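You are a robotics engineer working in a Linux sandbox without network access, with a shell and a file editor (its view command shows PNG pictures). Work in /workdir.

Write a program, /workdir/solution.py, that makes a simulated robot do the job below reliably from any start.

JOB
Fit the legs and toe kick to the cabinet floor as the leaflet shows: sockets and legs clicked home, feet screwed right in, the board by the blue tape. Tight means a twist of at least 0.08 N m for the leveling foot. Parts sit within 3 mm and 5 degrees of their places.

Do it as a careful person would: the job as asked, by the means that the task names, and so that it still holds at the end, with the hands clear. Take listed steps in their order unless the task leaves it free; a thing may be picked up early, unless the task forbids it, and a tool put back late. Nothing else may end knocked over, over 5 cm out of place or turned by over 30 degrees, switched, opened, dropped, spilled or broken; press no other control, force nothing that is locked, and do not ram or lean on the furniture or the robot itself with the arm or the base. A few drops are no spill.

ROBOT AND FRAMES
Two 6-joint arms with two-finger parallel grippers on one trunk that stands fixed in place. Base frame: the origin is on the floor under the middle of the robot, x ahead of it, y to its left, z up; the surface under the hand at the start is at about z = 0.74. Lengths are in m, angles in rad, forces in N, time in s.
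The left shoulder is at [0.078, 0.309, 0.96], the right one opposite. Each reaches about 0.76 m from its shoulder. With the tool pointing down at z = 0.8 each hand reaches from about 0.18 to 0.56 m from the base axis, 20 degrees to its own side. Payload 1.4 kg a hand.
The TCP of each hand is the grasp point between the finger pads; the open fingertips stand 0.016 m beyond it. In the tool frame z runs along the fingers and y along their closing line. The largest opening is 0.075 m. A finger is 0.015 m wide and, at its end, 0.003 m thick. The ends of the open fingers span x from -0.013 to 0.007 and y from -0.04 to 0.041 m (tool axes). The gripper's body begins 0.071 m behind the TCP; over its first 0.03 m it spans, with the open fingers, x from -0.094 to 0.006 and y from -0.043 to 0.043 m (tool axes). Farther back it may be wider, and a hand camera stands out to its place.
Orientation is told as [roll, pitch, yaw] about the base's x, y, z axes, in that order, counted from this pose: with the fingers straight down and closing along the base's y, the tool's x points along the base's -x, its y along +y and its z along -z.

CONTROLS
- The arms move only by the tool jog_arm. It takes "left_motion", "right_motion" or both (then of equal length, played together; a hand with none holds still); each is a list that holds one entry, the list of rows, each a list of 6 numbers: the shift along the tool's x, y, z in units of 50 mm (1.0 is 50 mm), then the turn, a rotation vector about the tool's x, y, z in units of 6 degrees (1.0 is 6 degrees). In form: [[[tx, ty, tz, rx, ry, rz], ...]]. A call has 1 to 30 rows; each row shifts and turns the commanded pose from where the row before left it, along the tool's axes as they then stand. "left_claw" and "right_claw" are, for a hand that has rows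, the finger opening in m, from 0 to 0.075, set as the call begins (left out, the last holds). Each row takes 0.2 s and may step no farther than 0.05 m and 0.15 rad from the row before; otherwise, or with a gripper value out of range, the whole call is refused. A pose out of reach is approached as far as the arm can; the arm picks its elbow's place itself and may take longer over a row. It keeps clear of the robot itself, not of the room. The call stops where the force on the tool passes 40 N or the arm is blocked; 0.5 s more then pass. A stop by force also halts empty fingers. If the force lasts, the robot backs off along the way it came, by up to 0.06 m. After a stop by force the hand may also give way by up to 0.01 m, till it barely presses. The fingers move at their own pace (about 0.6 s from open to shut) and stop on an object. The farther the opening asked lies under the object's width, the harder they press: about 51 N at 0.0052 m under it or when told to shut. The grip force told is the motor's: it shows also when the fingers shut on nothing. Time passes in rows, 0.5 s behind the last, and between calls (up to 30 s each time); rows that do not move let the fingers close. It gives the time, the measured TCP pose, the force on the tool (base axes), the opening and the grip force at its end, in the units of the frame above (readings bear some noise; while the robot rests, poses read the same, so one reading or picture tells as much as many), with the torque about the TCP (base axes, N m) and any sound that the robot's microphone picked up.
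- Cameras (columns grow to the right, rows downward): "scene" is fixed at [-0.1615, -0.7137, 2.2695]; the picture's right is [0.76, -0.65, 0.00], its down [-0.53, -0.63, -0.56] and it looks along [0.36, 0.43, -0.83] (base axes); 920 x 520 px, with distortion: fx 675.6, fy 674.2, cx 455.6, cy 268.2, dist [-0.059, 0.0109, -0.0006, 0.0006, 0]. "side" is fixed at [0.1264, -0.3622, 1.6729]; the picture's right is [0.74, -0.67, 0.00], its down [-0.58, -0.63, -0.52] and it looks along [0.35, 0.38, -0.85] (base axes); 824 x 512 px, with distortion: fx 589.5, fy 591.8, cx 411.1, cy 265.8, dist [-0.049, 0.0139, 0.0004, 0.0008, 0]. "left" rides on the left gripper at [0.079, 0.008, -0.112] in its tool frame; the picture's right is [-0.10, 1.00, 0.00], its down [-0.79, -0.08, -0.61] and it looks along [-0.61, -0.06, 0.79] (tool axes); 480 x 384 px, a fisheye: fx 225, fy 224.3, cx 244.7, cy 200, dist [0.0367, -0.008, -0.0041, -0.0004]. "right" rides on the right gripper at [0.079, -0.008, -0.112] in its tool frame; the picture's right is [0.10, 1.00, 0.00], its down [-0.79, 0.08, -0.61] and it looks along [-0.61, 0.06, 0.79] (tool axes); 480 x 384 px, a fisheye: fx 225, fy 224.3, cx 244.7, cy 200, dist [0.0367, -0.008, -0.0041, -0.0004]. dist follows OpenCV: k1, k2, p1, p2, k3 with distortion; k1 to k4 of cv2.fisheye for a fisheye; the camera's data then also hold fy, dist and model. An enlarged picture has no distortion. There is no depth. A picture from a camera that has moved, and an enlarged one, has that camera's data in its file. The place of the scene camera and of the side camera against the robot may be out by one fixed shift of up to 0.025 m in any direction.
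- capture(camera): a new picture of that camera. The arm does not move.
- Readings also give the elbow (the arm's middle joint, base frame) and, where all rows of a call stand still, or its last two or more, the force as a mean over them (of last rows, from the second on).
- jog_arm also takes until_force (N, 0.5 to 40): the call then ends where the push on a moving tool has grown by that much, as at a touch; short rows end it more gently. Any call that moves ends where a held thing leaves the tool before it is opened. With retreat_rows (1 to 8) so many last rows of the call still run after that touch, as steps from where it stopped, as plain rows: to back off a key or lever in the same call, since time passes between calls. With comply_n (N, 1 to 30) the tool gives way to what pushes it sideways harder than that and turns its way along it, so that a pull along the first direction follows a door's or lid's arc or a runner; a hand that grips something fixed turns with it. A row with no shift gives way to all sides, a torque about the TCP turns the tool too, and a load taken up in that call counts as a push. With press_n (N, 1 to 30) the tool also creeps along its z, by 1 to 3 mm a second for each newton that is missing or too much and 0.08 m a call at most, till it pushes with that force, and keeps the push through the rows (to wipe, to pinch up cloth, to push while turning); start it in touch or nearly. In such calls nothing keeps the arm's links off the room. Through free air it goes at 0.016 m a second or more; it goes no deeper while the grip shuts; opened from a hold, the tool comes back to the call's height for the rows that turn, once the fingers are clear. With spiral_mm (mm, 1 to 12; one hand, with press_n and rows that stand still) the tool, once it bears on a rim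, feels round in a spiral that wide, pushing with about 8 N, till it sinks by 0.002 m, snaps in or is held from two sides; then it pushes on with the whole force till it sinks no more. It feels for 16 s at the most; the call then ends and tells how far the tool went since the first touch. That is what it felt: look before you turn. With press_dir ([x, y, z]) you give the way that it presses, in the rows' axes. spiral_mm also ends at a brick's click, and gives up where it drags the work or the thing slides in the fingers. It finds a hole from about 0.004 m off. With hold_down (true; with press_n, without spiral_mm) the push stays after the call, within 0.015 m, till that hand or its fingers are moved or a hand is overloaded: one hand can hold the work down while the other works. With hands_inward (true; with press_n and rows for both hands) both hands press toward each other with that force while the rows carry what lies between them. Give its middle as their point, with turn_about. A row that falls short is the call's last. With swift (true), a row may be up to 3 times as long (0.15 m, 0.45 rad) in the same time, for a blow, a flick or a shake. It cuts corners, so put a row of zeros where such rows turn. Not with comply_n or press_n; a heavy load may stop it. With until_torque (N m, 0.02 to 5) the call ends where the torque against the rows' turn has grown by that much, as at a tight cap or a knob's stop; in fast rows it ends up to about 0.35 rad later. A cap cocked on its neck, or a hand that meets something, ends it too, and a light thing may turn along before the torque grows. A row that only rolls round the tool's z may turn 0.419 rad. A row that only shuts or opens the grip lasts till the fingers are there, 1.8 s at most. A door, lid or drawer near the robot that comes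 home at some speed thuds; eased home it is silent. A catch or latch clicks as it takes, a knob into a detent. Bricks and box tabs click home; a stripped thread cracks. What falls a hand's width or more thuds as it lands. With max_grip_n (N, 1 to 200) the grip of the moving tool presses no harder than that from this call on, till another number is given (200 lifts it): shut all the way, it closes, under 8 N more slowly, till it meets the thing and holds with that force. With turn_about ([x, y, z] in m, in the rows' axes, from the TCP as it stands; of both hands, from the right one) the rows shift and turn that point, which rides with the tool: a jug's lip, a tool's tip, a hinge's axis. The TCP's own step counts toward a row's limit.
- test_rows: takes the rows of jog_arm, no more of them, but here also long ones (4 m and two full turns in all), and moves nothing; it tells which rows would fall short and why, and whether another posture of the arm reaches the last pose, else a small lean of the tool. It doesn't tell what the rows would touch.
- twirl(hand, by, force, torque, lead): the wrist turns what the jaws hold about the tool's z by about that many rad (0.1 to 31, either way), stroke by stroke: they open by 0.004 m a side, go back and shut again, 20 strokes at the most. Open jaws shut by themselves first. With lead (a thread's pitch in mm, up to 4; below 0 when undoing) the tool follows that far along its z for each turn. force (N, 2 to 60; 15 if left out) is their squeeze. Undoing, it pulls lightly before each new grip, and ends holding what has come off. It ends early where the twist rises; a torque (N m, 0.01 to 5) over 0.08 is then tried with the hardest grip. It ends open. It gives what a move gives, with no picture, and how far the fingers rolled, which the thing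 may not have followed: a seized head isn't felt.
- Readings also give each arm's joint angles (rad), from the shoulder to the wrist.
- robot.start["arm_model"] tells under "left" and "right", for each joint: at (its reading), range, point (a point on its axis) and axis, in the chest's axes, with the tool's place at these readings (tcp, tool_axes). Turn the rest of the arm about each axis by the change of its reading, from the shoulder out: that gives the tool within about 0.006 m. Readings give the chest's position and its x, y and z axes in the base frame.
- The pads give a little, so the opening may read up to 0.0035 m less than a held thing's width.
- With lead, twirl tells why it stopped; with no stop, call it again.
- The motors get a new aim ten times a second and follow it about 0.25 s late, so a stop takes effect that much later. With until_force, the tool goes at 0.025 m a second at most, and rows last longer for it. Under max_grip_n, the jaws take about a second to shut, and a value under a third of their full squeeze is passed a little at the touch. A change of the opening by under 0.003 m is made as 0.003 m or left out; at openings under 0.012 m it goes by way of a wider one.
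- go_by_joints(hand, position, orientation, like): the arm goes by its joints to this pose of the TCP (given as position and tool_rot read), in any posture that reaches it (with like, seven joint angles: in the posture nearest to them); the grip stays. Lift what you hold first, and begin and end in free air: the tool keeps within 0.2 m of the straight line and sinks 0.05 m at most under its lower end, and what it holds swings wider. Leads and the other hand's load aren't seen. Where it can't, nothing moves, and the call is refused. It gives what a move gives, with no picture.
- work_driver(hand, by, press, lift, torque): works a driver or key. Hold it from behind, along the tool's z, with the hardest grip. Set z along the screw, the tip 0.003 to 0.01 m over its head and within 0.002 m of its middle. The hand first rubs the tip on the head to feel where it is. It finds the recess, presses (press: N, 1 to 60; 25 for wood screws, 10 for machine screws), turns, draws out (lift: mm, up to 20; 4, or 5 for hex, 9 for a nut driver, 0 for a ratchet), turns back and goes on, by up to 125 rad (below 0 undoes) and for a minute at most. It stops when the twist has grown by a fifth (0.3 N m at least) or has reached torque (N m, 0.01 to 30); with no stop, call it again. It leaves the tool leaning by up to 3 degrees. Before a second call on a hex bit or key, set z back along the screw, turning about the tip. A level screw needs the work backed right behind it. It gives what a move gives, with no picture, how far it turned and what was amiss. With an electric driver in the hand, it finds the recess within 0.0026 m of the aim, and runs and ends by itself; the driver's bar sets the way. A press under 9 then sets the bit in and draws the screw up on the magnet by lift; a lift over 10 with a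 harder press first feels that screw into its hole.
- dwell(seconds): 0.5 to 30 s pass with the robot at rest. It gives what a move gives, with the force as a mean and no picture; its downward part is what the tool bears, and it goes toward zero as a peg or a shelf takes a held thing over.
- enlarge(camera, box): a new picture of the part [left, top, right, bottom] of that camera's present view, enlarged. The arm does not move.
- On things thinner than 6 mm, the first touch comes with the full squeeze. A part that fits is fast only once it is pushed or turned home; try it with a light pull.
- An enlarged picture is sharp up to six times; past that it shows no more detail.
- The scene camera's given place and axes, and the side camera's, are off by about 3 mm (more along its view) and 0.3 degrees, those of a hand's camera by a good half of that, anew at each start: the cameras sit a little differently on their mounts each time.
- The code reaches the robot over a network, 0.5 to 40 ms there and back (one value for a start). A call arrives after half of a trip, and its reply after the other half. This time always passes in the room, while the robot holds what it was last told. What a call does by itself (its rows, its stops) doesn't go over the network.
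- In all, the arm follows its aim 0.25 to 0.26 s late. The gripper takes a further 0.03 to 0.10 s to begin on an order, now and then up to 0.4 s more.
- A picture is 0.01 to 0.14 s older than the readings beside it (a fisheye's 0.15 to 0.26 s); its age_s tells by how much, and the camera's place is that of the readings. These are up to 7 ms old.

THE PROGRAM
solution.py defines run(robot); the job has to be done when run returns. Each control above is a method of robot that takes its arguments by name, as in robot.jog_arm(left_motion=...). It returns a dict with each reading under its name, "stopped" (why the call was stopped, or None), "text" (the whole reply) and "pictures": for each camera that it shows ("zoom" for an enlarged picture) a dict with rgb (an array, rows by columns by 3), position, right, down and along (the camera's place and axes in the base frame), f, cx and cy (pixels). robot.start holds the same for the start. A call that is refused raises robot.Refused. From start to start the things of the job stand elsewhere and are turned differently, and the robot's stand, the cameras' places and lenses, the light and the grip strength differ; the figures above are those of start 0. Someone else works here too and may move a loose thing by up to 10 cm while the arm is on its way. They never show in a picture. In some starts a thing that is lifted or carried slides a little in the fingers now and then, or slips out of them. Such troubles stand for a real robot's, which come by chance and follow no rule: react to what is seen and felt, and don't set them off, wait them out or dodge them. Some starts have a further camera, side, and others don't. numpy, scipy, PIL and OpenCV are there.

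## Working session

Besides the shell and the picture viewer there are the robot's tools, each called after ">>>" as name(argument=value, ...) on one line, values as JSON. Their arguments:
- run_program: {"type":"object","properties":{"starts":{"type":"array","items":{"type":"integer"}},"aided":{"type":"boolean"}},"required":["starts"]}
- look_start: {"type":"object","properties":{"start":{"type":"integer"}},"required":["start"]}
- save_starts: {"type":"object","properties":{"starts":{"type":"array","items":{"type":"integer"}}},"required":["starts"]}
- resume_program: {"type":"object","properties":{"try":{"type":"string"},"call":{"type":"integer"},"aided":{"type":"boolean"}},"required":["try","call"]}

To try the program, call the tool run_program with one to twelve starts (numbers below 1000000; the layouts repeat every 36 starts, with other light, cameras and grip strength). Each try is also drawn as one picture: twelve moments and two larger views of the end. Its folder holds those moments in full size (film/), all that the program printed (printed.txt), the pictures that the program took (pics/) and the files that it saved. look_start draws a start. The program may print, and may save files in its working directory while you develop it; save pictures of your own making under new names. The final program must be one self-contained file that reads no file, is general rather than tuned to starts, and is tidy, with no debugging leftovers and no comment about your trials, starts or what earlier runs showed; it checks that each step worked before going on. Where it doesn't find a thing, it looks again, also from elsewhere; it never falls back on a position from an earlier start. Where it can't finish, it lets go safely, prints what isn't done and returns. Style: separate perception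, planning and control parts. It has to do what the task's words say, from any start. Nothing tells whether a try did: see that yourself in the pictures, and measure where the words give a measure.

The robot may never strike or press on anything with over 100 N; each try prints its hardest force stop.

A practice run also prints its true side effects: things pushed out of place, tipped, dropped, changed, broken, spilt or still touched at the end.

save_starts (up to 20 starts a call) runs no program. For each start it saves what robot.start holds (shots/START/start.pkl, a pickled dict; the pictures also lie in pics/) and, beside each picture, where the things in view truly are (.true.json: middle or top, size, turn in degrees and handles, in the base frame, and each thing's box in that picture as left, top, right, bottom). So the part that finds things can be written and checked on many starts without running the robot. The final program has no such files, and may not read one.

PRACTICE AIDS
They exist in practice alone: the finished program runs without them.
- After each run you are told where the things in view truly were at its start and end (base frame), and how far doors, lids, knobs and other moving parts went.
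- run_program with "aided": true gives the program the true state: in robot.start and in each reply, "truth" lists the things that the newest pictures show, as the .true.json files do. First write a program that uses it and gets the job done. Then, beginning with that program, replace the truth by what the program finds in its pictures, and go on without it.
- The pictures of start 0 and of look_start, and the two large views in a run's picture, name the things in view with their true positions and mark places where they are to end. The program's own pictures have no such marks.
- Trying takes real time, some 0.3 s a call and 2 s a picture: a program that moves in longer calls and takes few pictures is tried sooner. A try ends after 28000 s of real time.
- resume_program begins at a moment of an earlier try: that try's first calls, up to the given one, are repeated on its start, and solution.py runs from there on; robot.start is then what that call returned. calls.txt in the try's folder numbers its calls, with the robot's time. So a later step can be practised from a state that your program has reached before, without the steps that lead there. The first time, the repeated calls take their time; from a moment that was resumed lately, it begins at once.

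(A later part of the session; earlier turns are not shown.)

```bash
cd /workdir && cat src/c_plan.py | head -330
```

```text
# ======================================================================================
# Planning
# ======================================================================================

SLACK = 0.08  # joint travel kept in reserve
HOVER = 30 * MM  # height from which a part is approached
CAMERA = np.array([79, 0, -112]) * MM  # about where the hand's camera sits in the tool frame


def grasp_pose(height, pitch, depth, spin=0.0):
    """The tool's pose in a part's frame when the pads touch it at that height, depth past the TCP."""
    return turn("z", spin) @ shift(0, 0, height) @ turn("y", -pitch) @ FINGERS_DOWN @ shift(1 * MM, 0, -depth)


class Grasps:
    """The ways to hold a shape. poses[hold, spin] is the tool's pose in the shape's frame.

    A hold fixes the band that is gripped and the pitch of the fingers against the shape's axis. A band is given by
    its height, its width, the depth of the pads' touch (all in millimetres) and an extra cost. A round shape may be
    taken and set down at any spin about its axis; for another, the spin is part of the hold.
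    """

    def __init__(self, shape, bands, pitches):
        holds = list(itertools.product(bands, pitches))
        poses = np.array([grasp_pose(height * MM, pitch * DEG, depth * MM, SPINS) for (height, _, depth, _), pitch in holds])
        widths, costs = np.array([(width * MM, extra) for (_, width, _, extra), _ in holds]).T
        if not shape.round:
            poses, costs, widths = poses.reshape(-1, 1, 4, 4), costs.repeat(len(SPINS)), widths.repeat(len(SPINS))
        free = []
        for pose, width in zip(poses[:, 0], widths):
            balls = hand_balls(width + 6 * MM)
            free.append((shape.distance(apply(pose, balls[:, :3])) - balls[:, 3]).min() > 1.5 * MM)
        self.poses, self.costs, self.widths = poses[free], costs[free], widths[free]
        self.blind = unit(place_of(self.poses[:, 0] @ shift(*CAMERA)) - shape.middle)[:, 2] > np.cos(15 * DEG)  # it hides its own place


SPINS = np.arange(0, 360, 15) * DEG
PITCHES = [-50, -40, -30, -20, -10, 0, 10, 20, 28, 36, 44, 50, 55, 59, 64]
SIDEWAYS = [-135, -120, -105, -90, -75, -60, 70, 80, 90, 105, 120, 130, 140, 150]
GRASPS = {
    SOCKET: Grasps(SOCKET, [(33, 42, 6, 0), (36, 42, 9, 0.3), (16, 54, 10, 5)], PITCHES + SIDEWAYS + [180]),
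    FOOT: Grasps(FOOT, [(31.5, 50.5, 5, 0), (33, 50.5, 11, 1.5), (12, 22, 10, 5)], PITCHES + SIDEWAYS + [180]),
    LEG: Grasps(LEG, [(64, 32, 4, -0.6), (52, 32, 4, -0.8), (66, 32, 7, 0.2), (54, 32, 7, 0.1), (36, 32, 7, 0.3), (15, 32, 7, 0.6),
                      (60, 32, 12, 3), (28, 32, 12, 3)], PITCHES + SIDEWAYS),
    CLIP: Grasps(CLIP, [(11.5, 51, 7, -1.2), (14, 51, 7, 0), (9, 51, 7, 1), (15, 51, 11, 2.5)], PITCHES + SIDEWAYS + [-145, 160]),
}
STAGES = [(x, y) for x in (-100, -50, 0, 50, 100) for y in (-85, -20, 45)] + [(-165, 0), (165, 0)]
WIDE_STAGES = [(-60, -45), (60, -45), (-60, 35), (60, 35)]
BORES = {CLIP: (21.5 * MM, 18 * MM), SOCKET: (16.4 * MM, 43 * MM), FOOT: (15.7 * MM, 38 * MM), LEG: (11.5 * MM, 80 * MM)}
BOARD_OPENING, LEAVING_OPENING = 60 * MM, 38 * MM
HANDLING = 4.0  # cost of setting a part down and taking it again


def squared(thing):
    """The pose of a thing; a round one that is not upright is spun so that its y axis is level."""
    axis = thing.pose[:3, 2]
    if not thing.shape.round or abs(axis[2]) > 0.97:
        return thing.pose
    return shift(*place_of(thing.pose)) @ turn("z", np.arctan2(axis[1], axis[0])) @ turn("y", np.arccos(axis[2]))


def spun_like(pose, model):
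    """The pose, spun about its z axis to come as near as it can to the model's orientation."""
    result = moved(model, np.r_[0, 0, 0, turn_between(model[:3, 2], pose[:3, 2])])
    result[:3, 3] = place_of(pose)
    return result


@dataclass
class Load:
    """A thing in the hand, with its pose in the tool frame."""
    thing: Thing
    seat: np.ndarray
    width: float


@dataclass
class Move:
    """One hand takes a thing by a grasp and brings it to the goal: its home, or else a stage on the way."""
    cost: float
    arm: object
    thing: Thing
    grasp: np.ndarray
    width: float
    goal: np.ndarray
    final: bool


def opening_for(width, tight=False):
    return min(WIDEST, width + (10 if tight else 20) * MM)


PARKED = np.array([-1.0, -0.15, 1.8, 1.25, np.pi / 2, 0.0])


def link_balls(linkage, joints):
    """Centres and radii of balls along the forearm and the wrist."""
    places = linkage.joint_places(joints)
    shares = np.array([(1, 0, 0), (0.75, 0.25, 0), (0.5, 0.5, 0), (0.25, 0.75, 0), (0, 1, 0), (0, 0, 1)])
    return shares @ places, np.full(len(shares), 42 * MM)


class Planner:
    def __init__(self, world, arms):
        self.world, self.arms = world, arms
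        self.random = np.random.default_rng(1)

    def clearance(self, arm, joints, opening, without=(), load=None, limit=40 * MM, alone=False):
        """For each row of joints, the least gap between the arm, with its load, and everything else.

        If it is to work alone, the other arm is thought to be parked.
        """
        tools = arm.linkage.true_pose(joints)
        balls = hand_balls(opening)
        balls[len(FINGER_BALLS) * 2:, 3] += 4 * MM
        if load:
            edges = load.thing.shape.edges[:, :3]
            balls = np.vstack([balls, np.pad(apply(load.seat, edges[::1 + len(edges) // 150]), ((0, 0), (0, 1)))])
        links, link_radii = link_balls(arm.linkage, joints)
        points = np.concatenate([apply(tools, balls[:, :3]), links], 1)
        radii = np.broadcast_to(np.r_[balls[:, 3], link_radii], points.shape[:2])
        heights = points[..., 2] - radii
        gaps = np.clip(heights - self.world.ground, np.minimum(heights - TABLE_Z, 3 * MM), limit)
        low, high = points.min((0, 1)), points.max((0, 1))
        for thing in self.world.things(without):
            corners = apply(thing.pose, thing.shape.corners)
            start, end = corners.min(0) - limit - 45 * MM, corners.max(0) + limit + 45 * MM
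            if (start < high).all() and (end > low).all():
                near = ((points > start) & (points < end)).all(-1)
                gap = thing.shape.distance(apply(inverse(thing.pose), points[near])) - radii[near]
                gaps[near] = np.minimum(gaps[near], gap)
        gaps = gaps.min(1)
        hand = slice(2 * len(FINGER_BALLS) - 1, -len(link_radii))
        for other in self.arms:
            joints_now = joints if other is arm else (PARKED if alone and not other.load else other.joints)[None]
            elbow, base = other.linkage.joint_places(joints_now)[:, :1], other.linkage.base
            bodies = base - [0, 0, 0.05] + np.linspace(0, 1, 5)[:, None] * (elbow - base + [0, 0, 0.05])
            if other is not arm:
                other_hand = apply(other.linkage.true_pose(joints_now), np.vstack([BODY_BALLS[[1, 10, 12, 14, 19], :3], np.zeros(3)]))
                bodies = np.concatenate([bodies, link_balls(other.linkage, joints_now)[0], other_hand], 1)
            mine = hand if other is arm else slice(hand.start, None)
            distances = np.linalg.norm(points[:, mine, None] - bodies[:, None], axis=-1) - radii[:, mine, None]
            distances[..., :2] -= 22 * MM  # the shoulder is stouter than the links
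            gaps = np.minimum(gaps, distances.min((1, 2)) - 50 * MM)
        return gaps

    def pose_costs(self, arm, tools, opening, rise, without=(), reserve=1.0):
        """Cost of having the tool at each pose and going straight up from it; infinite where that can't be.

        A plan keeps the whole reserve of joint travel and room; a move that is under way may use some of it up.
        """
        joints = arm.linkage.read_joints(np.stack([tools, shift(0, 0, rise / 2) @ tools, shift(0, 0, rise) @ tools]))
        room = arm.linkage.slack(joints).min(0)
        costs, able = np.full(room.shape, np.inf), (room > reserve * SLACK) & (tools[..., 2, 2] < -0.3)
        if able.any():
            joints = joints[:, able]
            gaps = self.clearance(arm, joints.reshape(-1, 6), opening, without, limit=12 * MM, alone=True).reshape(3, -1).min(0)
            bend = joints[..., 2].min(0) - Linkage.BEND
            lean = np.arccos(-tools[able][:, 2, 2].clip(-1, 1))
            awkward = (6 * np.maximum(0.35 - room[able], 0) ** 2 + 8 * np.maximum(0.8 - bend, 0) ** 2 + 80 * np.maximum(0.45 - bend, 0) ** 2
                       + 0.1 * joints[0, :, 5] ** 2 + 0.5 * (joints[0, :, 4] - np.pi / 2) ** 2 + (lean / (40 * DEG)) ** 2)
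            costs[able] = np.where(gaps > (3 * reserve - 1.5) * MM, awkward + ((12 * MM - gaps) / (6 * MM)) ** 2, np.inf)
        return costs

    def roomy_costs(self, arm, tools, width, rise, without=(), reserve=1.0):
        """Costs of tool poses round a thing of that width, and the opening that goes with each."""
        openings = np.array([opening_for(width), opening_for(width, tight=True)])
        costs = np.array([self.pose_costs(arm, tools, opening, rise, without, reserve) for opening in openings])
        costs[1] += 1.5
        return costs.min(0), openings[costs.argmin(0)]

    @staticmethod
    def press_costs(arm, tools, home):
        """Cost of pressing a part home with the tool at each pose: the soft wrist needs travel in hand for that."""
        joints = arm.linkage.read_joints(tools)
        gives = Linkage.MOTOR_GIVE * arm.linkage.torques(joints, -28 * UP, place_of(inverse(tools) @ home))
        return 60 * np.maximum((np.abs(gives) - arm.linkage.room(joints, gives))[..., 3:].max(-1) + 0.01, 0)

    def grasp_costs(self, arm, thing, pose, rise, tight=False):
        """Cost of each hold and spin on the thing, were it at the pose."""
        grasps = GRASPS[thing.shape]
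        costs = np.full(grasps.poses.shape[:2], np.inf)
        for width in np.unique(grasps.widths):
            rows = grasps.widths == width
            tools = pose @ grasps.poses[rows]
            costs[rows] = (self.roomy_costs(arm, tools, width, rise, [thing])[0] if tight else
                           self.pose_costs(arm, tools, opening_for(width), rise, [thing]))
        middle = apply(pose, thing.shape.middle)
        sights = place_of(pose @ grasps.poses @ shift(*CAMERA)).reshape(-1, 3) - middle
        return costs + 15 * (ROBOT_BEAM.entry(middle, sights, -15 * MM) < 1).reshape(costs.shape)

    def stages(self, thing, lying=False):
        """Free poses on the panel in which a part can be set down."""
        shape, poses = thing.shape, []
        if shape is BOARD:
            return [level(self.world.panel.pose, PANEL_Z)]
        rests = [rest for rest in shape.rests if 1 < lean_of(rest) < 3] if lying else shape.rests[:1]
        yaws = np.arange(0, 360, 30 if lying else 360 if shape.round else 45) * DEG
        for spot, rest, yaw in itertools.product(WIDE_STAGES if lying else STAGES, rests, yaws):
            pose = shape.resting(apply(self.world.panel.pose, np.r_[spot, 0] * MM), PANEL_Z, rest, yaw)
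            points = apply(pose, shape.corners)
            if all(other.shape.distance(apply(inverse(other.pose), points)).min() > 20 * MM
                   for other in self.world.things([thing, self.world.panel])):
                poses.append(pose)
        return poses

    def next_move(self, things, home, shuffle=0.0):
        """The first move on the cheapest way of one of the things to the home pose, by up to three stages; None if there is none.

        Costs are shaken by the shuffle, so that another way is tried after a setback.
        """
        sample_part, shape = things[0], things[0].shape
        grasps = GRASPS[shape]

        def table(thing, pose, rise, tight=False):
            costs = np.array([self.grasp_costs(arm, thing, pose, rise, tight) for arm in self.arms])
            return costs + shuffle * (self.random.random(costs.shape) + self.random.random(costs.shape[:2] + (1,)))

        takes = np.array([table(thing, squared(thing), HOVER, True) for thing in things]) + grasps.costs[:, None]
        goals = [home]
        fits = table(sample_part, home, DEPTH[shape] + 20 * MM, True)
        if shape in CLICKING:
            fits += [self.press_costs(arm, home @ grasps.poses, home) for arm in self.arms]
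        puts = [fits.min(-1) + grasps.blind * DEPTH[shape] / (15 * MM)]
        ahead = [1.5 * puts[0]]
        for lying in (False, True):
            if (takes.min(-1)[:, None] + ahead).min() < HANDLING * (1.5 + lying):
                break
            stages = self.stages(sample_part, lying)
            goals += stages
            puts += [table(sample_part, pose, HOVER).min(-1) + lying for pose in stages]
            ahead = np.array([1.5 * puts[0]] + [np.inf + put for put in puts[1:]])
            for _ in range(3):
                onward = (np.array(puts) + grasps.costs + ahead.min(0)).min((1, 2))
                ahead[1:] = (np.array(puts) + HANDLING + onward[:, None, None])[1:]
        totals = takes + np.min(ahead, 0)[..., None]
        if np.isinf(totals.min()):
            return None
        which, side, hold, spin = np.unravel_index(totals.argmin(), totals.shape)
        goal = np.array(ahead)[:, side, hold].argmin()
        things[which].pose = squared(things[which])
        return Move(totals.min(), self.arms[side], things[which], grasps.poses[hold, spin], grasps.widths[hold], goals[goal], goal == 0)

    def spin_for(self, arm, goal, rise, pressed=False):
        """The goal pose of the arm's load, spun as suits the arm best, and the opening with which to let go there."""
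        load = arm.load
        goals = goal @ turn("z", np.arange(0, 360, 5 if load.thing.shape.round else 360) * DEG)
        costs, openings = self.roomy_costs(arm, goals @ inverse(load.seat), load.width, rise, reserve=0.0)
        if pressed:
            costs += self.press_costs(arm, goals @ inverse(load.seat), goal)
        if np.isinf(costs.min()):
            raise Setback(f"the {load.thing.shape.name} sits awry in the hand")
        return goals[costs.argmin()], openings[costs.argmin()]

    def resting_place(self, arm):
        """The stage on which the arm can best set its load down."""
        load, spins = arm.load, turn("z", SPINS if arm.load.thing.shape.round else np.zeros(1))
        for lying in (False, True):
            stages = self.stages(load.thing, lying)
            costs = [self.roomy_costs(arm, stage @ spins @ inverse(load.seat), load.width, 22 * MM, reserve=0.3)[0].min()
                     for stage in stages]
            if np.isfinite(costs).any():
                return stages[np.argmin(costs)]
        raise Setback(f"there is no place to set the {load.thing.shape.name} down")

    def stroke(self, foot):
        """The arm, the grasp at the start and the angle of the longest clockwise stroke on a fitted foot."""
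        step, best = 5 * DEG, (-np.inf,)
        spins = -np.arange(0, 4 * np.pi - 1e-6, step)
        for arm, pitch in itertools.product(self.arms, np.arange(-20, 41, 5) * DEG):
            grasps = grasp_pose(FOOT_GRIP, pitch, 5 * MM, spins[:len(spins) // 2])
            costs = np.tile(self.pose_costs(arm, foot.pose @ grasps, opening_for(FOOT_WIDTH), 12 * MM, [foot]), 2)
            for first, count in itertools.product(range(len(grasps)), range(7, 26, 3)):
                merit = 2.5 * np.log(count - 1) - costs[first:first + count].mean() - 0.5 * costs[first:first + count].max()
                if merit > best[0]:
                    best = merit, arm, grasps[first], (count - 1) * step
        if len(best) == 1:
            raise Setback("no hand can turn the foot")
        return best[1:]

    def rake(self, things):
        """A thing, an arm, the pose in which its shut fingers hook that thing, and the shift that draws it nearer."""
        best = (np.inf,)
        for thing, arm in itertools.product(things, self.arms):
            bearing = np.arctan2(*(thing.middle - arm.linkage.base)[1::-1])
            for heading in bearing + np.array([0, -15, 15, -30, 30]) * DEG:
                outward, axis = np.array([np.cos(heading), np.sin(heading), 0]), thing.pose[:3, 2]
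                if abs(axis[2]) > 0.8 and thing.shape in BORES:
                    radius, height = BORES[thing.shape]
                    hooks = [apply(thing.pose, height * UP) - radius * outward]
                else:
                    across = unit(np.cross(axis, UP)) * np.sign(np.cross(axis, UP) @ outward)
                    hooks = [thing.middle + along * MM * axis + 16 * MM * unit(0.7 * across + UP) for along in (-25, 0, 25)]
                tools = np.array([shift(*hook) @ turn("z", heading) @ turn("y", -pitch * DEG) @ FINGERS_DOWN
                                  @ shift(-6 * MM, 0, -5 * MM) @ turn("z", roll * DEG) for hook, pitch, roll in
                                  itertools.product(hooks, (40, 48, 54, 60, 66), (-90, -60, -30, 0, 30, 60, 90))])
                for length in (70 * MM, 50 * MM, 30 * MM):
                    draw = shift(*-length * outward)
                    points = np.vstack([apply(shift(*-share * length * outward) @ thing.pose, thing.shape.corners) for share in (0.5, 1)])
                    gap = min(other.shape.distance(apply(inverse(other.pose), points)).min() for other in self.world.things([thing]))
                    costs = (sum(self.pose_costs(arm, poses, 0.0, 25 * MM, [thing]) for poses in (tools, draw @ tools))
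                             + 300 * max(8 * MM - gap, 0) - 30 * length + 4 * abs(heading - bearing) + self.random.random(len(tools)))
                    if costs.min() < best[0]:
                        best = costs.min(), thing, arm, tools[costs.argmin()], -length * outward
        if len(best) == 1:
            raise Setback(f"a {things[0].shape.name} is out of reach")
        return best[1:]

    def panel_pull(self, board=None):
        """An arm, the pose in which its shut fingers hook the panel, and the shift that draws the panel nearer.

        That brings the board's place well within reach, and makes room to stand a board that has to be drawn out of its stand.
        None where the panel is near enough as it lies, or may not move any more.
        """
        panel = self.world.panel
        across = panel.pose[:3, 1]
        far = min((place_of(self.world.home(BOARD, None)) - arm.linkage.base for arm in self.arms), key=np.linalg.norm) @ across
        wanted = max(far - 0.505, 54 * MM - self.board_gap(board) if board else 0.0)
        allowed = 38 * MM - np.linalg.norm(place_of(panel.pose) - self.world.panel_origin)
        others = np.vstack([apply(thing.pose, thing.shape.edges[:, :3])
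                            for thing in self.world.things([panel, *self.world.fitted.values()])])
        lengths = [length for length in np.arange(min(wanted, allowed), 8 * MM, -5 * MM)
                   if PANEL.distance(apply(inverse(shift(*-length * across) @ panel.pose), others)).min() > 8 * MM]
        best = (np.inf,)
        for arm in self.arms if lengths else ():
            bearing = np.arctan2(*(apply(panel.pose, np.array([0, 0.135, 0])) - arm.linkage.base)[1::-1])
            choices = np.array(list(itertools.product((-12, 0, 12), (145, 149, 153, 157), range(10, 56, 5), range(-90, 91, 30))))
            along, behind, pitch, roll = (choices * [MM, MM, DEG, DEG]).T
```

```bash
cd /workdir && cat src/c_plan.py | tail -n +331; cat src/d_act.py
```

```text
            tips = place_of(panel.pose @ shift(along, behind, -12 * MM))
            tools = shift(*tips.T) @ turn("z", bearing) @ turn("y", -pitch) @ FINGERS_DOWN @ shift(*-FINGERTIP) @ turn("z", roll)
            costs = self.pose_costs(arm, tools, 0.0, 25 * MM) + 100 * (behind - 0.145) + (pitch / (25 * DEG)) ** 2 + 40 * np.abs(along)
            if costs.min() < best[0]:
                best = costs.min(), arm, tools[costs.argmin()], -lengths[0] * across
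        return best[1:] or None

    def board_move(self, board):
        """The board's move, and the skewed grasp with which it is first taken; None if it is out of reach.

        Far out, the fingers can't stand parallel to the board: it is pinched askew, between the tip of one finger
        and the pad of the other, and swings into line.
        """
        best, balls, home = (np.inf,), hand_balls(BOARD_OPENING), self.world.home(BOARD, None)
        skews, leans = np.arange(-40, 41, 2) * DEG, np.arange(-8, 8.1, 1) * DEG
        depths = np.interp(np.abs(skews), [0, 20 * DEG], [30 * MM, 23 * MM])  # of the lower fingertip under the board's top
        pivots = shift(0, 0, 88 * MM - depths / 2)
        inward = shift(0, 0, (depths * np.cos(skews) - 12 * MM * np.abs(np.sin(skews))) / 2 - FINGERTIP[2])
        for arm, along, spin, pitch in itertools.product(self.arms, np.arange(-120, 121, 30) * MM, (0, np.pi), np.arange(-20, 61, 10) * DEG):
            hand = shift(along, 0, 0) @ grasp_pose(0, pitch, 0, spin)
            grasps, pinches = pivots @ hand @ inward, pivots @ turn("x", skews) @ hand @ inward
            takes = self.pose_costs(arm, board.pose @ pinches, BOARD_OPENING, 30 * MM, [board]) + np.abs(skews) / (3 * DEG)
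            takes[(BOARD.distance(apply(pinches, balls[:, :3])) - balls[:, 3]).min(1) < 4 * MM] = np.inf
            if np.isfinite(takes.min()):
                grasp, goals = grasps[takes.argmin()], home @ turn("x", leans)
                puts = self.pose_costs(arm, goals @ grasp, LEAVING_OPENING, DEPTH[BOARD] + 8 * MM, [board]) + (leans / (2 * DEG)) ** 2
                cost = puts.min() + takes.min() + (along / (35 * MM)) ** 2 + (pitch / (25 * DEG)) ** 2 + self.random.random() / 2
                if cost < best[0]:
                    best = cost, Move(cost, arm, board, grasp, 12 * MM, goals[puts.argmin()], True), pinches[takes.argmin()]
        return best[1:] or None

    def board_lean(self, arm):
        """The least lean against its home with which the arm can put in the board that it holds."""
        leans = turn("x", np.arange(-8, 8.1, 0.5) * DEG)
        tools = self.world.home(BOARD, None) @ leans @ inverse(arm.load.seat)
        costs = self.pose_costs(arm, tools, LEAVING_OPENING, DEPTH[BOARD] + 8 * MM, reserve=0.5) + (leans[:, 2, 1] / (1.5 * DEG)) ** 2
        if np.isinf(costs.min()):
            raise Setback("the board sits awry in the hand")
        return leans[costs.argmin()]

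    def board_gap(self, board):
        return PANEL.distance(apply(inverse(self.world.panel.pose) @ board.pose, BOARD.edges[:, :3])).min()

    def board_shift(self, board):
        """The shift that brings a board from its stand to the free strip of table along the panel."""
        outward = board.pose[:3, 1] * np.sign(board.pose[:3, 1] @ self.world.panel.pose[:3, 1])
        return -np.clip((self.board_gap(board) + 24 * MM) / 2, 29 * MM, 45 * MM) * outward

    def end_holds(self, board):
        """Two arms, each with its pose in the board's frame: one pinches an end of the board and the other presses on the other end.

        The pinch comes from the side with upright pads, so that it can't tilt the board, however skewed it is. The shut
        fingers that press lie right across their end.
        """
        pinches, touches, overlap = [], [], 12 * MM
        for arm in self.arms:
            side, near = np.sign([board.pose[1, 0] * arm.linkage.base[1], apply(inverse(board.pose), arm.linkage.base)[1]])
            edge = shift(side * 205 * MM, -near * 6 * MM, 66 * MM)

            def cheapest(tools, opening, costs):
                costs = costs + sum(self.pose_costs(arm, pose @ tools, opening, 28 * MM, [board], reserve=0.7)
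                                    for pose in (board.pose, shift(*self.board_shift(board)) @ board.pose))
                return costs.min(), (arm, tools[costs.argmin()])

            skew, pitch, spin = np.array(list(itertools.product(range(0, 41, 2), range(44, 73, 4), (0, 180)))).T * DEG
            middle = shift(-side * overlap, near * (6 * MM + overlap * np.sin(skew) / 2) / np.cos(skew), 0)
            tools = edge @ turn("z", side * near * skew) @ middle @ turn("y", side * pitch) @ turn("z", spin) @ FINGERS_DOWN
            pinches.append(cheapest(tools @ shift(*-FINGERTIP), BOARD_OPENING, (skew / (12 * DEG)) ** 2))
            lean, toe = np.array(list(itertools.product(range(30, 66, 5), (4, 8, 12)))).T * DEG
            tools = edge @ turn("x", -near * lean) @ turn("y", side * toe) @ turn("z", (1 - side) * np.pi / 2) @ FINGERS_DOWN
            touches.append(cheapest(tools @ shift(-7 * MM, 0, -4 * MM), 0.0, (toe / (8 * DEG)) ** 2))
        (first, pinch), (second, touch) = min(zip(pinches, touches[::-1]), key=lambda pair: pair[0][0] + pair[1][0])
        if np.isinf(first + second):
            raise Setback("the hands can't reach the board's ends")
        return pinch, touch

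    def ring_touch(self, arm, hole):
        """The pose, in the frame of a clip's home, in which the arm's shut fingertips touch the back of its ring; None if there is none."""
        home = self.world.home(CLIP, hole)
        choices = np.array(list(itertools.product((0, -15, 15), range(-45, 46, 15), range(20, 71, 10), range(-120, 121, 30))))
        side, heading, pitch, roll = choices.T * DEG
        tools = turn("z", np.pi / 2 + heading) @ turn("y", -pitch) @ FINGERS_DOWN @ turn("z", roll)
        corners = apply(tools, SHUT_TIPS)
        weights = np.exp(corners[..., 1:2] / MM)
        tips = (weights * corners).sum(1) / weights.sum(1)
        tools = turn("z", side) @ shift(*(np.array([0, -25.5, 13]) * MM - tips).T) @ tools
        costs = self.pose_costs(arm, home @ shift(0, -5 * MM, -5 * MM) @ tools, 0.0, 15 * MM) + (side / (15 * DEG)) ** 2 + 0.3 * heading ** 2
        return tools[costs.argmin()] if np.isfinite(costs.min()) else None

    def ring_touches(self):
        """Rounds in which both clips' rings are touched: in one by a hand each if that can be, else one after the other."""
        touches = {(arm, hole): touch for arm in self.arms for hole in CLIP_HOLES if (touch := self.ring_touch(arm, hole)) is not None}
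        pairs = list(zip(self.arms, CLIP_HOLES))
        if all(pair in touches for pair in pairs):
            return [{pair: touches[pair] for pair in pairs}]
        return [{pair: touches[pair]} for hole in CLIP_HOLES for pair in [pair for pair in touches if pair[1] == hole][:1]]

    @staticmethod
    def above(arm, tool, rise):
        """The tool's pose, raised by as much of the rise as the arm can."""
        poses = shift(0, 0, np.linspace(0, rise, 12)) @ tool
        slack = arm.linkage.slack(arm.linkage.read_joints(poses))
        return poses[np.flatnonzero(slack >= min(SLACK / 2, slack[0]))[-1]]

    def way_up(self, arm, rise):
        """The pose to which the hand rises from where it is; at the end of the arm's reach its fingers lean outward on the way."""
        tips = apply(arm.pose, FINGERTIP)
        axis = unit(np.cross(tips - arm.linkage.base, UP))
        leaned = [moved(arm.pose, np.r_[0, 0, 0, lean * axis], tips) for lean in np.arange(4, 21, 4) * DEG]
        tools = [arm.pose] + [tool for tool in leaned if arm.linkage.slack(arm.linkage.read_joints(tool)) > 0]
        return max((self.above(arm, tool, rise) for tool in tools), key=lambda tool: apply(tool, FINGERTIP)[2].round(5))

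    def route(self, arm, goal, opening):
        """Joint angles along a free way from where the arm is to the goal's joint angles, with the gaps on it."""
        linkage, start = arm.linkage, arm.joints

        def lifted(joints, rise, pull):
            pose = linkage.forward(joints)
            inward = unit((linkage.base - place_of(pose)) * [1, 1, 0])
            for extra in np.arange(0, 0.13, 0.02):
                result = linkage.backward(shift(*(rise * UP + (pull + extra) * inward)) @ pose)
                if linkage.slack(result) > min(SLACK, linkage.slack(joints)):
                    return result
            return joints

        def weigh(vias):
            corners = np.array([start, *vias, goal])
            way = np.vstack([np.linspace(a, b, 2 + int(np.abs(b - a).max() / 0.06 + 60 * np.linalg.norm(
                place_of(linkage.forward(a)) - place_of(linkage.forward(b)))), endpoint=False) for a, b in zip(corners, corners[1:])] + [goal])
            gaps = self.clearance(arm, way, opening, load=arm.load)
            steps = np.linalg.norm(twist_between(linkage.forward(way[:-1]), linkage.forward(way[1:])) * [1, 1, 1, 0.12, 0.12, 0.12], axis=1)
            drops = np.maximum(place_of(linkage.forward(way[1:]) @ arm.load.seat)[:, 2] - TABLE_Z - 50 * MM, 0) if arm.load else 0.0
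            tight = min(gaps[0] - 1.5 * MM, gaps[-1] - 1.5 * MM, 5 * MM) - gaps.min()
            return steps @ (1 + ((40 * MM - gaps[1:]) / (9 * MM)) ** 2 + drops / (12 * MM)) + (tight > 0) * (20 + 1000 * tight), way, gaps

        ways = [weigh([])]
        if ways[0][2].min() < 35 * MM:
            lifts = [(0.02, 0), (0.045, 0), (0.08, 0), (0.13, 0), (0.08, 0.06), (0.16, 0.1)]
            ends = [[lifted(joints, *lift) for lift in lifts] for joints in (start, goal)]
            ways += [weigh([a, b]) for a, b in zip(*ends)] + [weigh([a]) for a in ends[0][:4] + ends[1][:4]]
            for _ in range(60):
                if min(way[0] for way in ways) < 20:
                    break
                a, b = (end[self.random.integers(len(lifts))] for end in ends)
                middle = np.clip((a + b) / 2 + self.random.normal(0, 0.35, 6), linkage.low(a) + SLACK, Linkage.HIGH - SLACK)
                ways.append(weigh([a, middle, b]))
        cost, way, gaps = min(ways, key=lambda way: way[0])
        if cost > 35:
            raise Setback(f"the {arm.side} arm has no free way")
        return way, gaps

    def viewpoint(self, arm, point, distance, bearing=0.0, slant=25 * DEG, roll=0.0, hiders=(), alone=True):
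        """Joint angles from which the hand's camera shows the point clear of the fingers and of the hiders.

        The sight should run outward from the shoulder, turned by the bearing and slanted from the vertical.
        """
        outward = np.arctan2(*(point - arm.linkage.base)[1::-1])
        wishes = np.array([bearing, slant, roll, distance])
        offsets = np.array(list(itertools.product(np.arange(-60, 61, 15) * DEG, np.arange(-24, 49, 8) * DEG,
                                                  np.arange(-40, 41, 20) * DEG, distance * np.array([-0.3, -0.15, 0, 0.15, 0.3, 0.5]))))
        bearings, slants, rolls, distances = (wishes + offsets).T
        cameras = (shift(*point) @ turn("z", outward + bearings) @ turn("y", -slants) @ FINGERS_DOWN @ turn("z", np.pi / 2 + rolls)
                   @ shift(0, 0, -distances) @ turn("x", -22 * DEG))
        joints = arm.linkage.read_joints(cameras @ inverse(arm.mount))
        costs = ((offsets / [45 * DEG, 20 * DEG, 40 * DEG, 0.25 * distance]) ** 2).sum(1)
        costs += 25 * np.maximum(Linkage.BEND + 0.75 - joints[:, 2], 0) ** 2
        for thing in [*hiders, self.world.fixtures[0]]:
            local = inverse(thing.pose)
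            costs += 10 * (thing.shape.entry(apply(local, point), (place_of(cameras) - point) @ thing.pose[:3, :3], -10 * MM) < 1)
        able = np.flatnonzero(arm.linkage.slack(joints) > 1.5 * SLACK)
        able = able[np.argsort(costs[able])[:150]]
        if len(able):
            gaps = self.clearance(arm, joints[able], WIDEST, load=arm.load, alone=alone)
            if gaps.max() > 25 * MM:
                best = able[np.argmax(gaps > 25 * MM)]
                return costs[best], joints[best]
        return np.inf, None


# ======================================================================================
# Control
# ======================================================================================


def jog(ways, **options):
    """Send the motors' aim of one arm, or of both at once, through poses. Returns why it stopped early, if it did."""
    for arm, poses in ways.items():
        steps = inverse(np.array([arm.aim, *poses[:-1]])) @ np.array(poses)
        rows = np.c_[place_of(steps) / (50 * MM), rotation_vector(steps) / (6 * DEG)]
        options[f"{arm.side}_motion"] = [rows.round(6).tolist()]
    reply = next(iter(ways)).call("jog_arm", **options)
    for arm, poses in ways.items():
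        arm.note(reply)
        arm.aim = arm.read_pose if reply["stopped"] else poses[-1]
    return reply["stopped"]


class Arm:
    """Moves one arm and reads its senses. aim is the pose that its motors were last told."""

    def __init__(self, robot, side):
        self.robot, self.side, self.linkage = robot, side, Linkage(side)
        self.load, self.clicks, self.pops, self.stalls = None, 0, 0, 0
        self.note(robot.start)
        self.aim, self.lag, self.bend = self.read_pose, np.zeros(6), np.zeros(6)
        picture = robot.capture(camera=side)["pictures"][side]
        self.mount = inverse(self.read_pose) @ picture_pose(picture)
        self.lens = View(picture, self.linkage, self.mount, self.width)

    def call(self, control, **arguments):
        try:
            return getattr(self.robot, control)(**arguments)
        except self.robot.Refused as refusal:
            raise Setback(f"the robot refused a call ({refusal})") from refusal

    def note(self, reply):
        def reading(name):
            return reply.get(f"{self.side}_{name}")

        self.read_pose = shift(*reading("position"))
        self.read_pose[:3, :3] = Rotation.from_euler("xyz", reading("tool_rot")).as_matrix() @ FINGERS_DOWN[:3, :3]
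        self.force, self.torque = np.array(reading("mean force") or reading("force")), np.array(reading("wrist_torque"))
        self.width, self.joints = reading("width"), self.linkage.backward(self.read_pose)
        snaps, pops = (str(reply.get("heard")).count(sound) for sound in ("snap", "pop"))
        self.clicks, self.pops = self.clicks + snaps - pops, self.pops + pops

    @property
    def pose(self):
        return self.linkage.true_pose(self.joints - self.bend)

    def play(self, poses, claw=None, rest=2, **options):
        """Send the motors' aim through these poses, a row each. Returns why it stopped early, if it did."""
        corners = [self.aim, *map(self.linkage.within_reach, poses)]
        poses = [pose for start, end in zip(corners, corners[1:]) for pose in between(start, end, 45 * MM, 0.145)] or [self.aim]
        poses += poses[-1:] * rest
        if claw is not None:
            options[f"{self.side}_claw"] = float(np.clip(claw, 0, WIDEST))
        for first in range(0, len(poses), 30):
            if stopped := jog({self: poses[first:first + 30]}, **options):
                return stopped
        return None

    def glide(self, aim, step=12 * MM, **options):
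        """Take the motors' aim straight to a new one."""
        return self.play(between(self.aim, aim, step, 5 * step), **options)

    def reading_at(self, pose):
        return self.linkage.forward(self.linkage.read_joints(pose))

    def steer(self, pose, step=12 * MM, dip=0.0, **options):
        """Move by as much as the tool is off the pose, whatever lies between the motors' aim and their reading.

        With a dip the tool comes down from at least that far above, so that the joints' friction has the same sense each time.
        """
        aim = moved(self.aim, twist_between(self.read_pose, self.reading_at(pose)))
        if not dip:
            return self.glide(aim, step, **options)
        above = shift(0, 0, max(dip, self.aim[2, 3] - aim[2, 3] - 3 * MM)) @ aim
        return self.play(between(self.aim, above, step, 5 * step) + between(above, aim, step, 5 * step), **options)

    def tare(self):
        """Take note of the motors' lag while the tool touches nothing. A great one means that the robot has given up the aim."""
        if np.linalg.norm(place_of(self.aim) - place_of(self.read_pose)) > 10 * MM:
            self.aim = self.read_pose
        self.lag = twist_between(self.read_pose, self.aim)

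    def aim_for(self, pose, push, point, lag):
        """The aim with which the hand is at a pose while it pushes with a point of its tool frame.

        It leads by as much as the joints give; the push is cut down where the wrist has no room for that.
        """
        linkage = self.linkage
        joints = linkage.read_joints(pose)
        torques = linkage.torques(joints, push, point)
        torques *= np.clip((linkage.room(joints, torques) / (linkage.MOTOR_GIVE * np.abs(torques) + 1e-9))[3:].min(), 0, 1)
        self.bend = linkage.LINK_GIVE * torques
        return moved(linkage.forward(joints + linkage.MOTOR_GIVE * torques + self.bend), lag)

    def bear(self, poses, pushes, point, lags, **options):
        """Lead the hand through poses while it pushes with a point of its tool frame."""
        aims = [self.aim_for(pose, push, point, lag) for pose, push, lag in zip(poses, pushes, lags)]
        return self.play(between(self.aim, aims[0], (3 + np.linalg.norm(pushes[0]) / 5) * MM, 4 * DEG) + aims[1:], **options)

    def relax(self):
        """Take the push off whatever the hand bears on."""
        for _ in range(2):
            aim, self.bend = moved(self.linkage.forward(self.joints - self.bend), self.lag), np.zeros(6)
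            self.glide(aim, step=8 * MM, rest=0)

    def grip(self, force=200):
        self.play([], claw=0.0, rest=4, max_grip_n=force)

    def holds(self, width):
        return -4.5 * MM < self.width - width < 3 * MM

    def body(self):
        """The arm as things that may stand in the other camera's way."""
        links = link_balls(self.linkage, self.joints)[0]
        return [Thing(HAND, self.pose)] + [Thing(LINK, shift(*centre)) for centre in links]

    def travel(self, way, gaps, claw=None):
        """Follow a row of joint angles, slowly where the gaps are small. Returns whether the tool got to its end."""
        self.tare()
        poses = self.linkage.forward(way)
        twists = twist_between(poses[:-1], poses[1:])
        lengths = np.maximum(np.linalg.norm(twists[:, :3], axis=1), 0.25 * np.linalg.norm(twists[:, 3:], axis=1))
        rows = np.r_[0, np.cumsum(lengths / np.clip(0.8 * np.minimum(gaps[:-1], gaps[1:]), 8 * MM, 30 * MM))]
        marks = np.linspace(0, rows[-1], 2 + int(rows[-1]))[1:]
        poses = self.linkage.forward(np.stack([np.interp(marks, rows, angles) for angles in way.T], -1))
        closing = claw is not None and claw < self.width - 3 * MM  # something may still be between the fingers
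        stopped = self.play(poses, None if closing else claw) or closing and self.play([], claw)
        self.stalls = 0 if np.linalg.norm(place_of(poses[-1]) - place_of(self.read_pose)) < 15 * MM else self.stalls + 1
        if stopped:
            raise Setback(f"the {self.side} arm did not get through ({stopped})")
        return not self.stalls

    def unwind(self, joints):
        """Go by the joints to a posture, for an arm that no longer follows its rows."""
        pose, self.stalls = self.linkage.forward(joints), 0
        angles = Rotation.from_matrix((pose @ inverse(FINGERS_DOWN))[:3, :3]).as_euler("xyz")
        self.note(self.call("go_by_joints", hand=self.side, position=place_of(pose).tolist(), orientation=angles.tolist(),
                            like=np.insert(joints, 2, 0).tolist()))
        self.aim = self.read_pose

    def view(self, point=None, radius=0.0):
        """The whole picture of the hand's camera, or an enlarged one round a point."""
        if point is None:
            return View(self.call("capture", camera=self.side)["pictures"][self.side], self.linkage, self.mount, self.width)
        local = apply(inverse(self.linkage.camera_pose(self.joints, self.mount)), point)
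        half = np.clip(radius * self.lens.focal[0] / np.linalg.norm(local), 30, 150)
        middle = np.clip(self.lens.pixels_of(local), half, self.lens.size - half)
        box = [int(round(side)) for side in (*(middle - half), *(middle + half))]
        return View(self.call("enlarge", camera=self.side, box=box)["pictures"]["zoom"], self.linkage, self.mount, self.width)


class Plunge:
    """A hand's straight way down from where it is. It pushes with a point that is given in its tool frame."""

    def __init__(self, arm, point, down=-UP):
        arm.tare()
        self.arm, self.point, self.down, self.start = arm, point, down, arm.pose

    @property
    def depth(self):
        return (apply(self.arm.pose, self.point) - apply(self.start, self.point)) @ self.down

    def go(self, depth, force=0.0, asides=np.zeros((1, 3)), **options):
        """Go to a depth and push on from there; shifts to the side come with the push that it takes to slide."""
        poses = shift(*(depth * self.down + asides).T) @ self.start
        return self.arm.bear(poses, force * (self.down + asides / (6 * MM)), self.point, [self.arm.lag] * len(poses), **options)

    def press(self, force, done=lambda: False):
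        """Raise the push step by step, to that force or until it is done."""
        for push in np.minimum(np.arange(5, force + 10, 5), force):
            if done() or self.go(self.depth, push):
                return

    def wiggle(self, force, radius):
        """Circle under a push, so that a part that bears on a rim or is wedged finds its way in."""
        share = np.linspace(0, 1, 22)[:, None]
        asides = radius * np.sin(np.pi * share) ** 0.7 * np.c_[np.cos(5 * np.pi * share), np.sin(5 * np.pi * share), 0 * share]
        self.go(self.depth, force, asides)
        self.go(self.depth, force)


class Nudge:
    """A hand's small and exact moves with a load, which allow for the sag and the friction of each joint."""

    TRIALS = np.array([0.5, 0.6, 0.8, 1.6, 1.6, 1.6]) * DEG * np.array(list(itertools.product((-1, 1), repeat=6)))

    def __init__(self, arm):
        """Learn both from a move of all joints to and fro in free air, in the senses that swing the load least."""
        linkage, corners = arm.linkage, apply(arm.load.seat, arm.load.thing.shape.corners)
        middle, lags = linkage.backward(arm.aim), []
        swings = apply(linkage.forward(middle + self.TRIALS), corners) - apply(arm.aim, corners)
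        trial = self.TRIALS[np.linalg.norm(swings, axis=2).max(1).argmin()]
        for sense in (1, -1, 0):
            arm.glide(linkage.forward(middle + sense * trial), step=3 * MM, rest=3)
            lags.append(linkage.backward(arm.aim) - arm.joints)
        self.arm, self.sag, self.friction = arm, (lags[0] + lags[1]) / 2, np.abs(lags[0] - lags[1]) / 2

    def to(self, goal, push=np.zeros(3)):
        """Bring the load to a pose, where it is to push so with its origin."""
        arm, linkage = self.arm, self.arm.linkage
        joints = linkage.read_joints(goal @ inverse(arm.load.seat))
        torques = linkage.torques(joints, push, place_of(arm.load.seat))
        arm.bend = linkage.LINK_GIVE * torques
        senses = np.clip((joints + arm.bend - arm.joints) / (0.03 * DEG), -1, 1)
        arm.glide(linkage.forward(joints + self.sag + self.friction * senses + linkage.MOTOR_GIVE * torques + arm.bend), step=3 * MM)

    def rest(self, push=np.zeros(3)):
        """Leave the hand where it is with just that push, and with no strain that its joints' friction would not hold."""
        arm, linkage = self.arm, self.arm.linkage
        torques, arm.bend = linkage.torques(arm.joints, push, place_of(arm.load.seat)), np.zeros(6)
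        arm.glide(linkage.forward(arm.joints + self.sag + linkage.MOTOR_GIVE * torques), step=3 * MM)


class Clamp:
    """Both hands, holding the board by its ends. Each presses toward the other in its own direction."""

    def __init__(self, inwards):
        for arm in inwards:
            arm.tare()
        self.inwards, self.starts, self.state = inwards, {arm: arm.pose for arm in inwards}, np.zeros(5)

    @property
    def offset(self):
        return self.state[:3]

    @property
    def closure(self):
        """By how much the hands have come nearer to each other."""
        return sum((apply(arm.pose, FINGERTIP) - apply(self.starts[arm], FINGERTIP)) @ inward for arm, inward in self.inwards.items())

    def go(self, offset, squeeze, lift=0.0, **options):
        """Shift both hands by an offset from their start, and press with these forces."""
        state = np.r_[offset, squeeze, lift]
        count = int(np.clip(np.abs((state - self.state) / [5 * MM, 5 * MM, 2 * MM, 2, 1]).max(), 4, 28))
        states, self.state = [*np.linspace(self.state, state, count + 1)[1:], state, state], state

        def aim(arm, inward, state):
            pose = shift(*state[:3]) @ self.starts[arm]
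            return arm.linkage.within_reach(arm.aim_for(pose, state[3] * inward + state[4] * UP, FINGERTIP, arm.lag))

        if jog({arm: [aim(arm, inward, state) for state in states] for arm, inward in self.inwards.items()}, **options):
            raise Setback("the hands were stopped while they held the board")


class Crank:
    """A hand's clockwise swing round the axis of a foot's home, which is true to its camera's view at a few angles."""

    def __init__(self, arm, home, grasp, sweep, height):
        arm.tare()
        self.arm, self.home, self.grasp, self.sweep = arm, home, grasp, sweep
        self.point = apply(inverse(grasp), FOOT_GRIP * UP)
        self.angle, self.height, self.push, self.twists = 0.0, height, 0.0, [0.05]
        self.marks = np.linspace(0, sweep, 2 + int(sweep / (45 * DEG)))
        self.lags = np.tile(arm.lag, (len(self.marks), 1))

    def tool(self, home, angle, height):
        return home @ shift(0, 0, height) @ turn("z", -angle) @ self.grasp

    def swing(self, angle, height=None, **options):
        """Swing to an angle, and to the grasp on a foot that stands that high over its home."""
        count, height = 2 + int(abs(angle - self.angle) / (8 * DEG)), self.height if height is None else height
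        angles, heights = np.linspace((self.angle, self.height), (angle, height), count).T
        lags = np.stack([np.interp(angles, self.marks, column) for column in self.lags.T], -1)
        self.angle, self.height = angle, height
        if self.arm.bear(self.tool(self.home, angles, heights), [-self.push * UP] * count, self.point, lags, **options):
            raise Setback("the hand was stopped while it turned a foot")

    def miss(self, home):
        """The twist by which the hand is off its place round a home that its camera shows there."""
        return twist_between(self.arm.read_pose, self.arm.reading_at(self.tool(home, self.angle, self.height)))

    def rehearse(self, see_home):
        """Swing with open fingers, and learn at each mark how the aim must differ from the plan."""
        for gain, index in itertools.product((1.0, 0.5), np.roll(range(len(self.marks)), -1)):
            self.swing(self.marks[index])
            self.lags[slice(index, None) if index and gain == 1 else index] += gain * self.miss(see_home())

    def stroke(self, steps, push):
        """Grip the foot, turn it by each of the steps under a push, let go and swing back. Notes the twist after each step."""
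        first = self.angle
        self.arm.grip(12 + 1.5 * push)
        if not self.arm.holds(FOOT_WIDTH):
            raise Setback("the fingers missed the foot")
        self.push = push
        for step in steps:
            self.swing(self.angle + step, max(self.height - step * THREAD_PITCH / (2 * np.pi), 0), rest=0)
            self.twists.append(self.arm.torque[2])
        self.push = 0.0
        self.swing(self.angle - Linkage.MOTOR_GIVE[5] * max(self.twists[-1] - 0.08, 0), rest=0)
        self.swing(self.angle, claw=opening_for(FOOT_WIDTH), rest=2)
        self.swing(first)

    @property
    def added_twist(self):
        """By how much the twist has lately stood over that of the free run."""
        return np.mean(self.twists[-2:]) - np.percentile(self.twists, 30)
```

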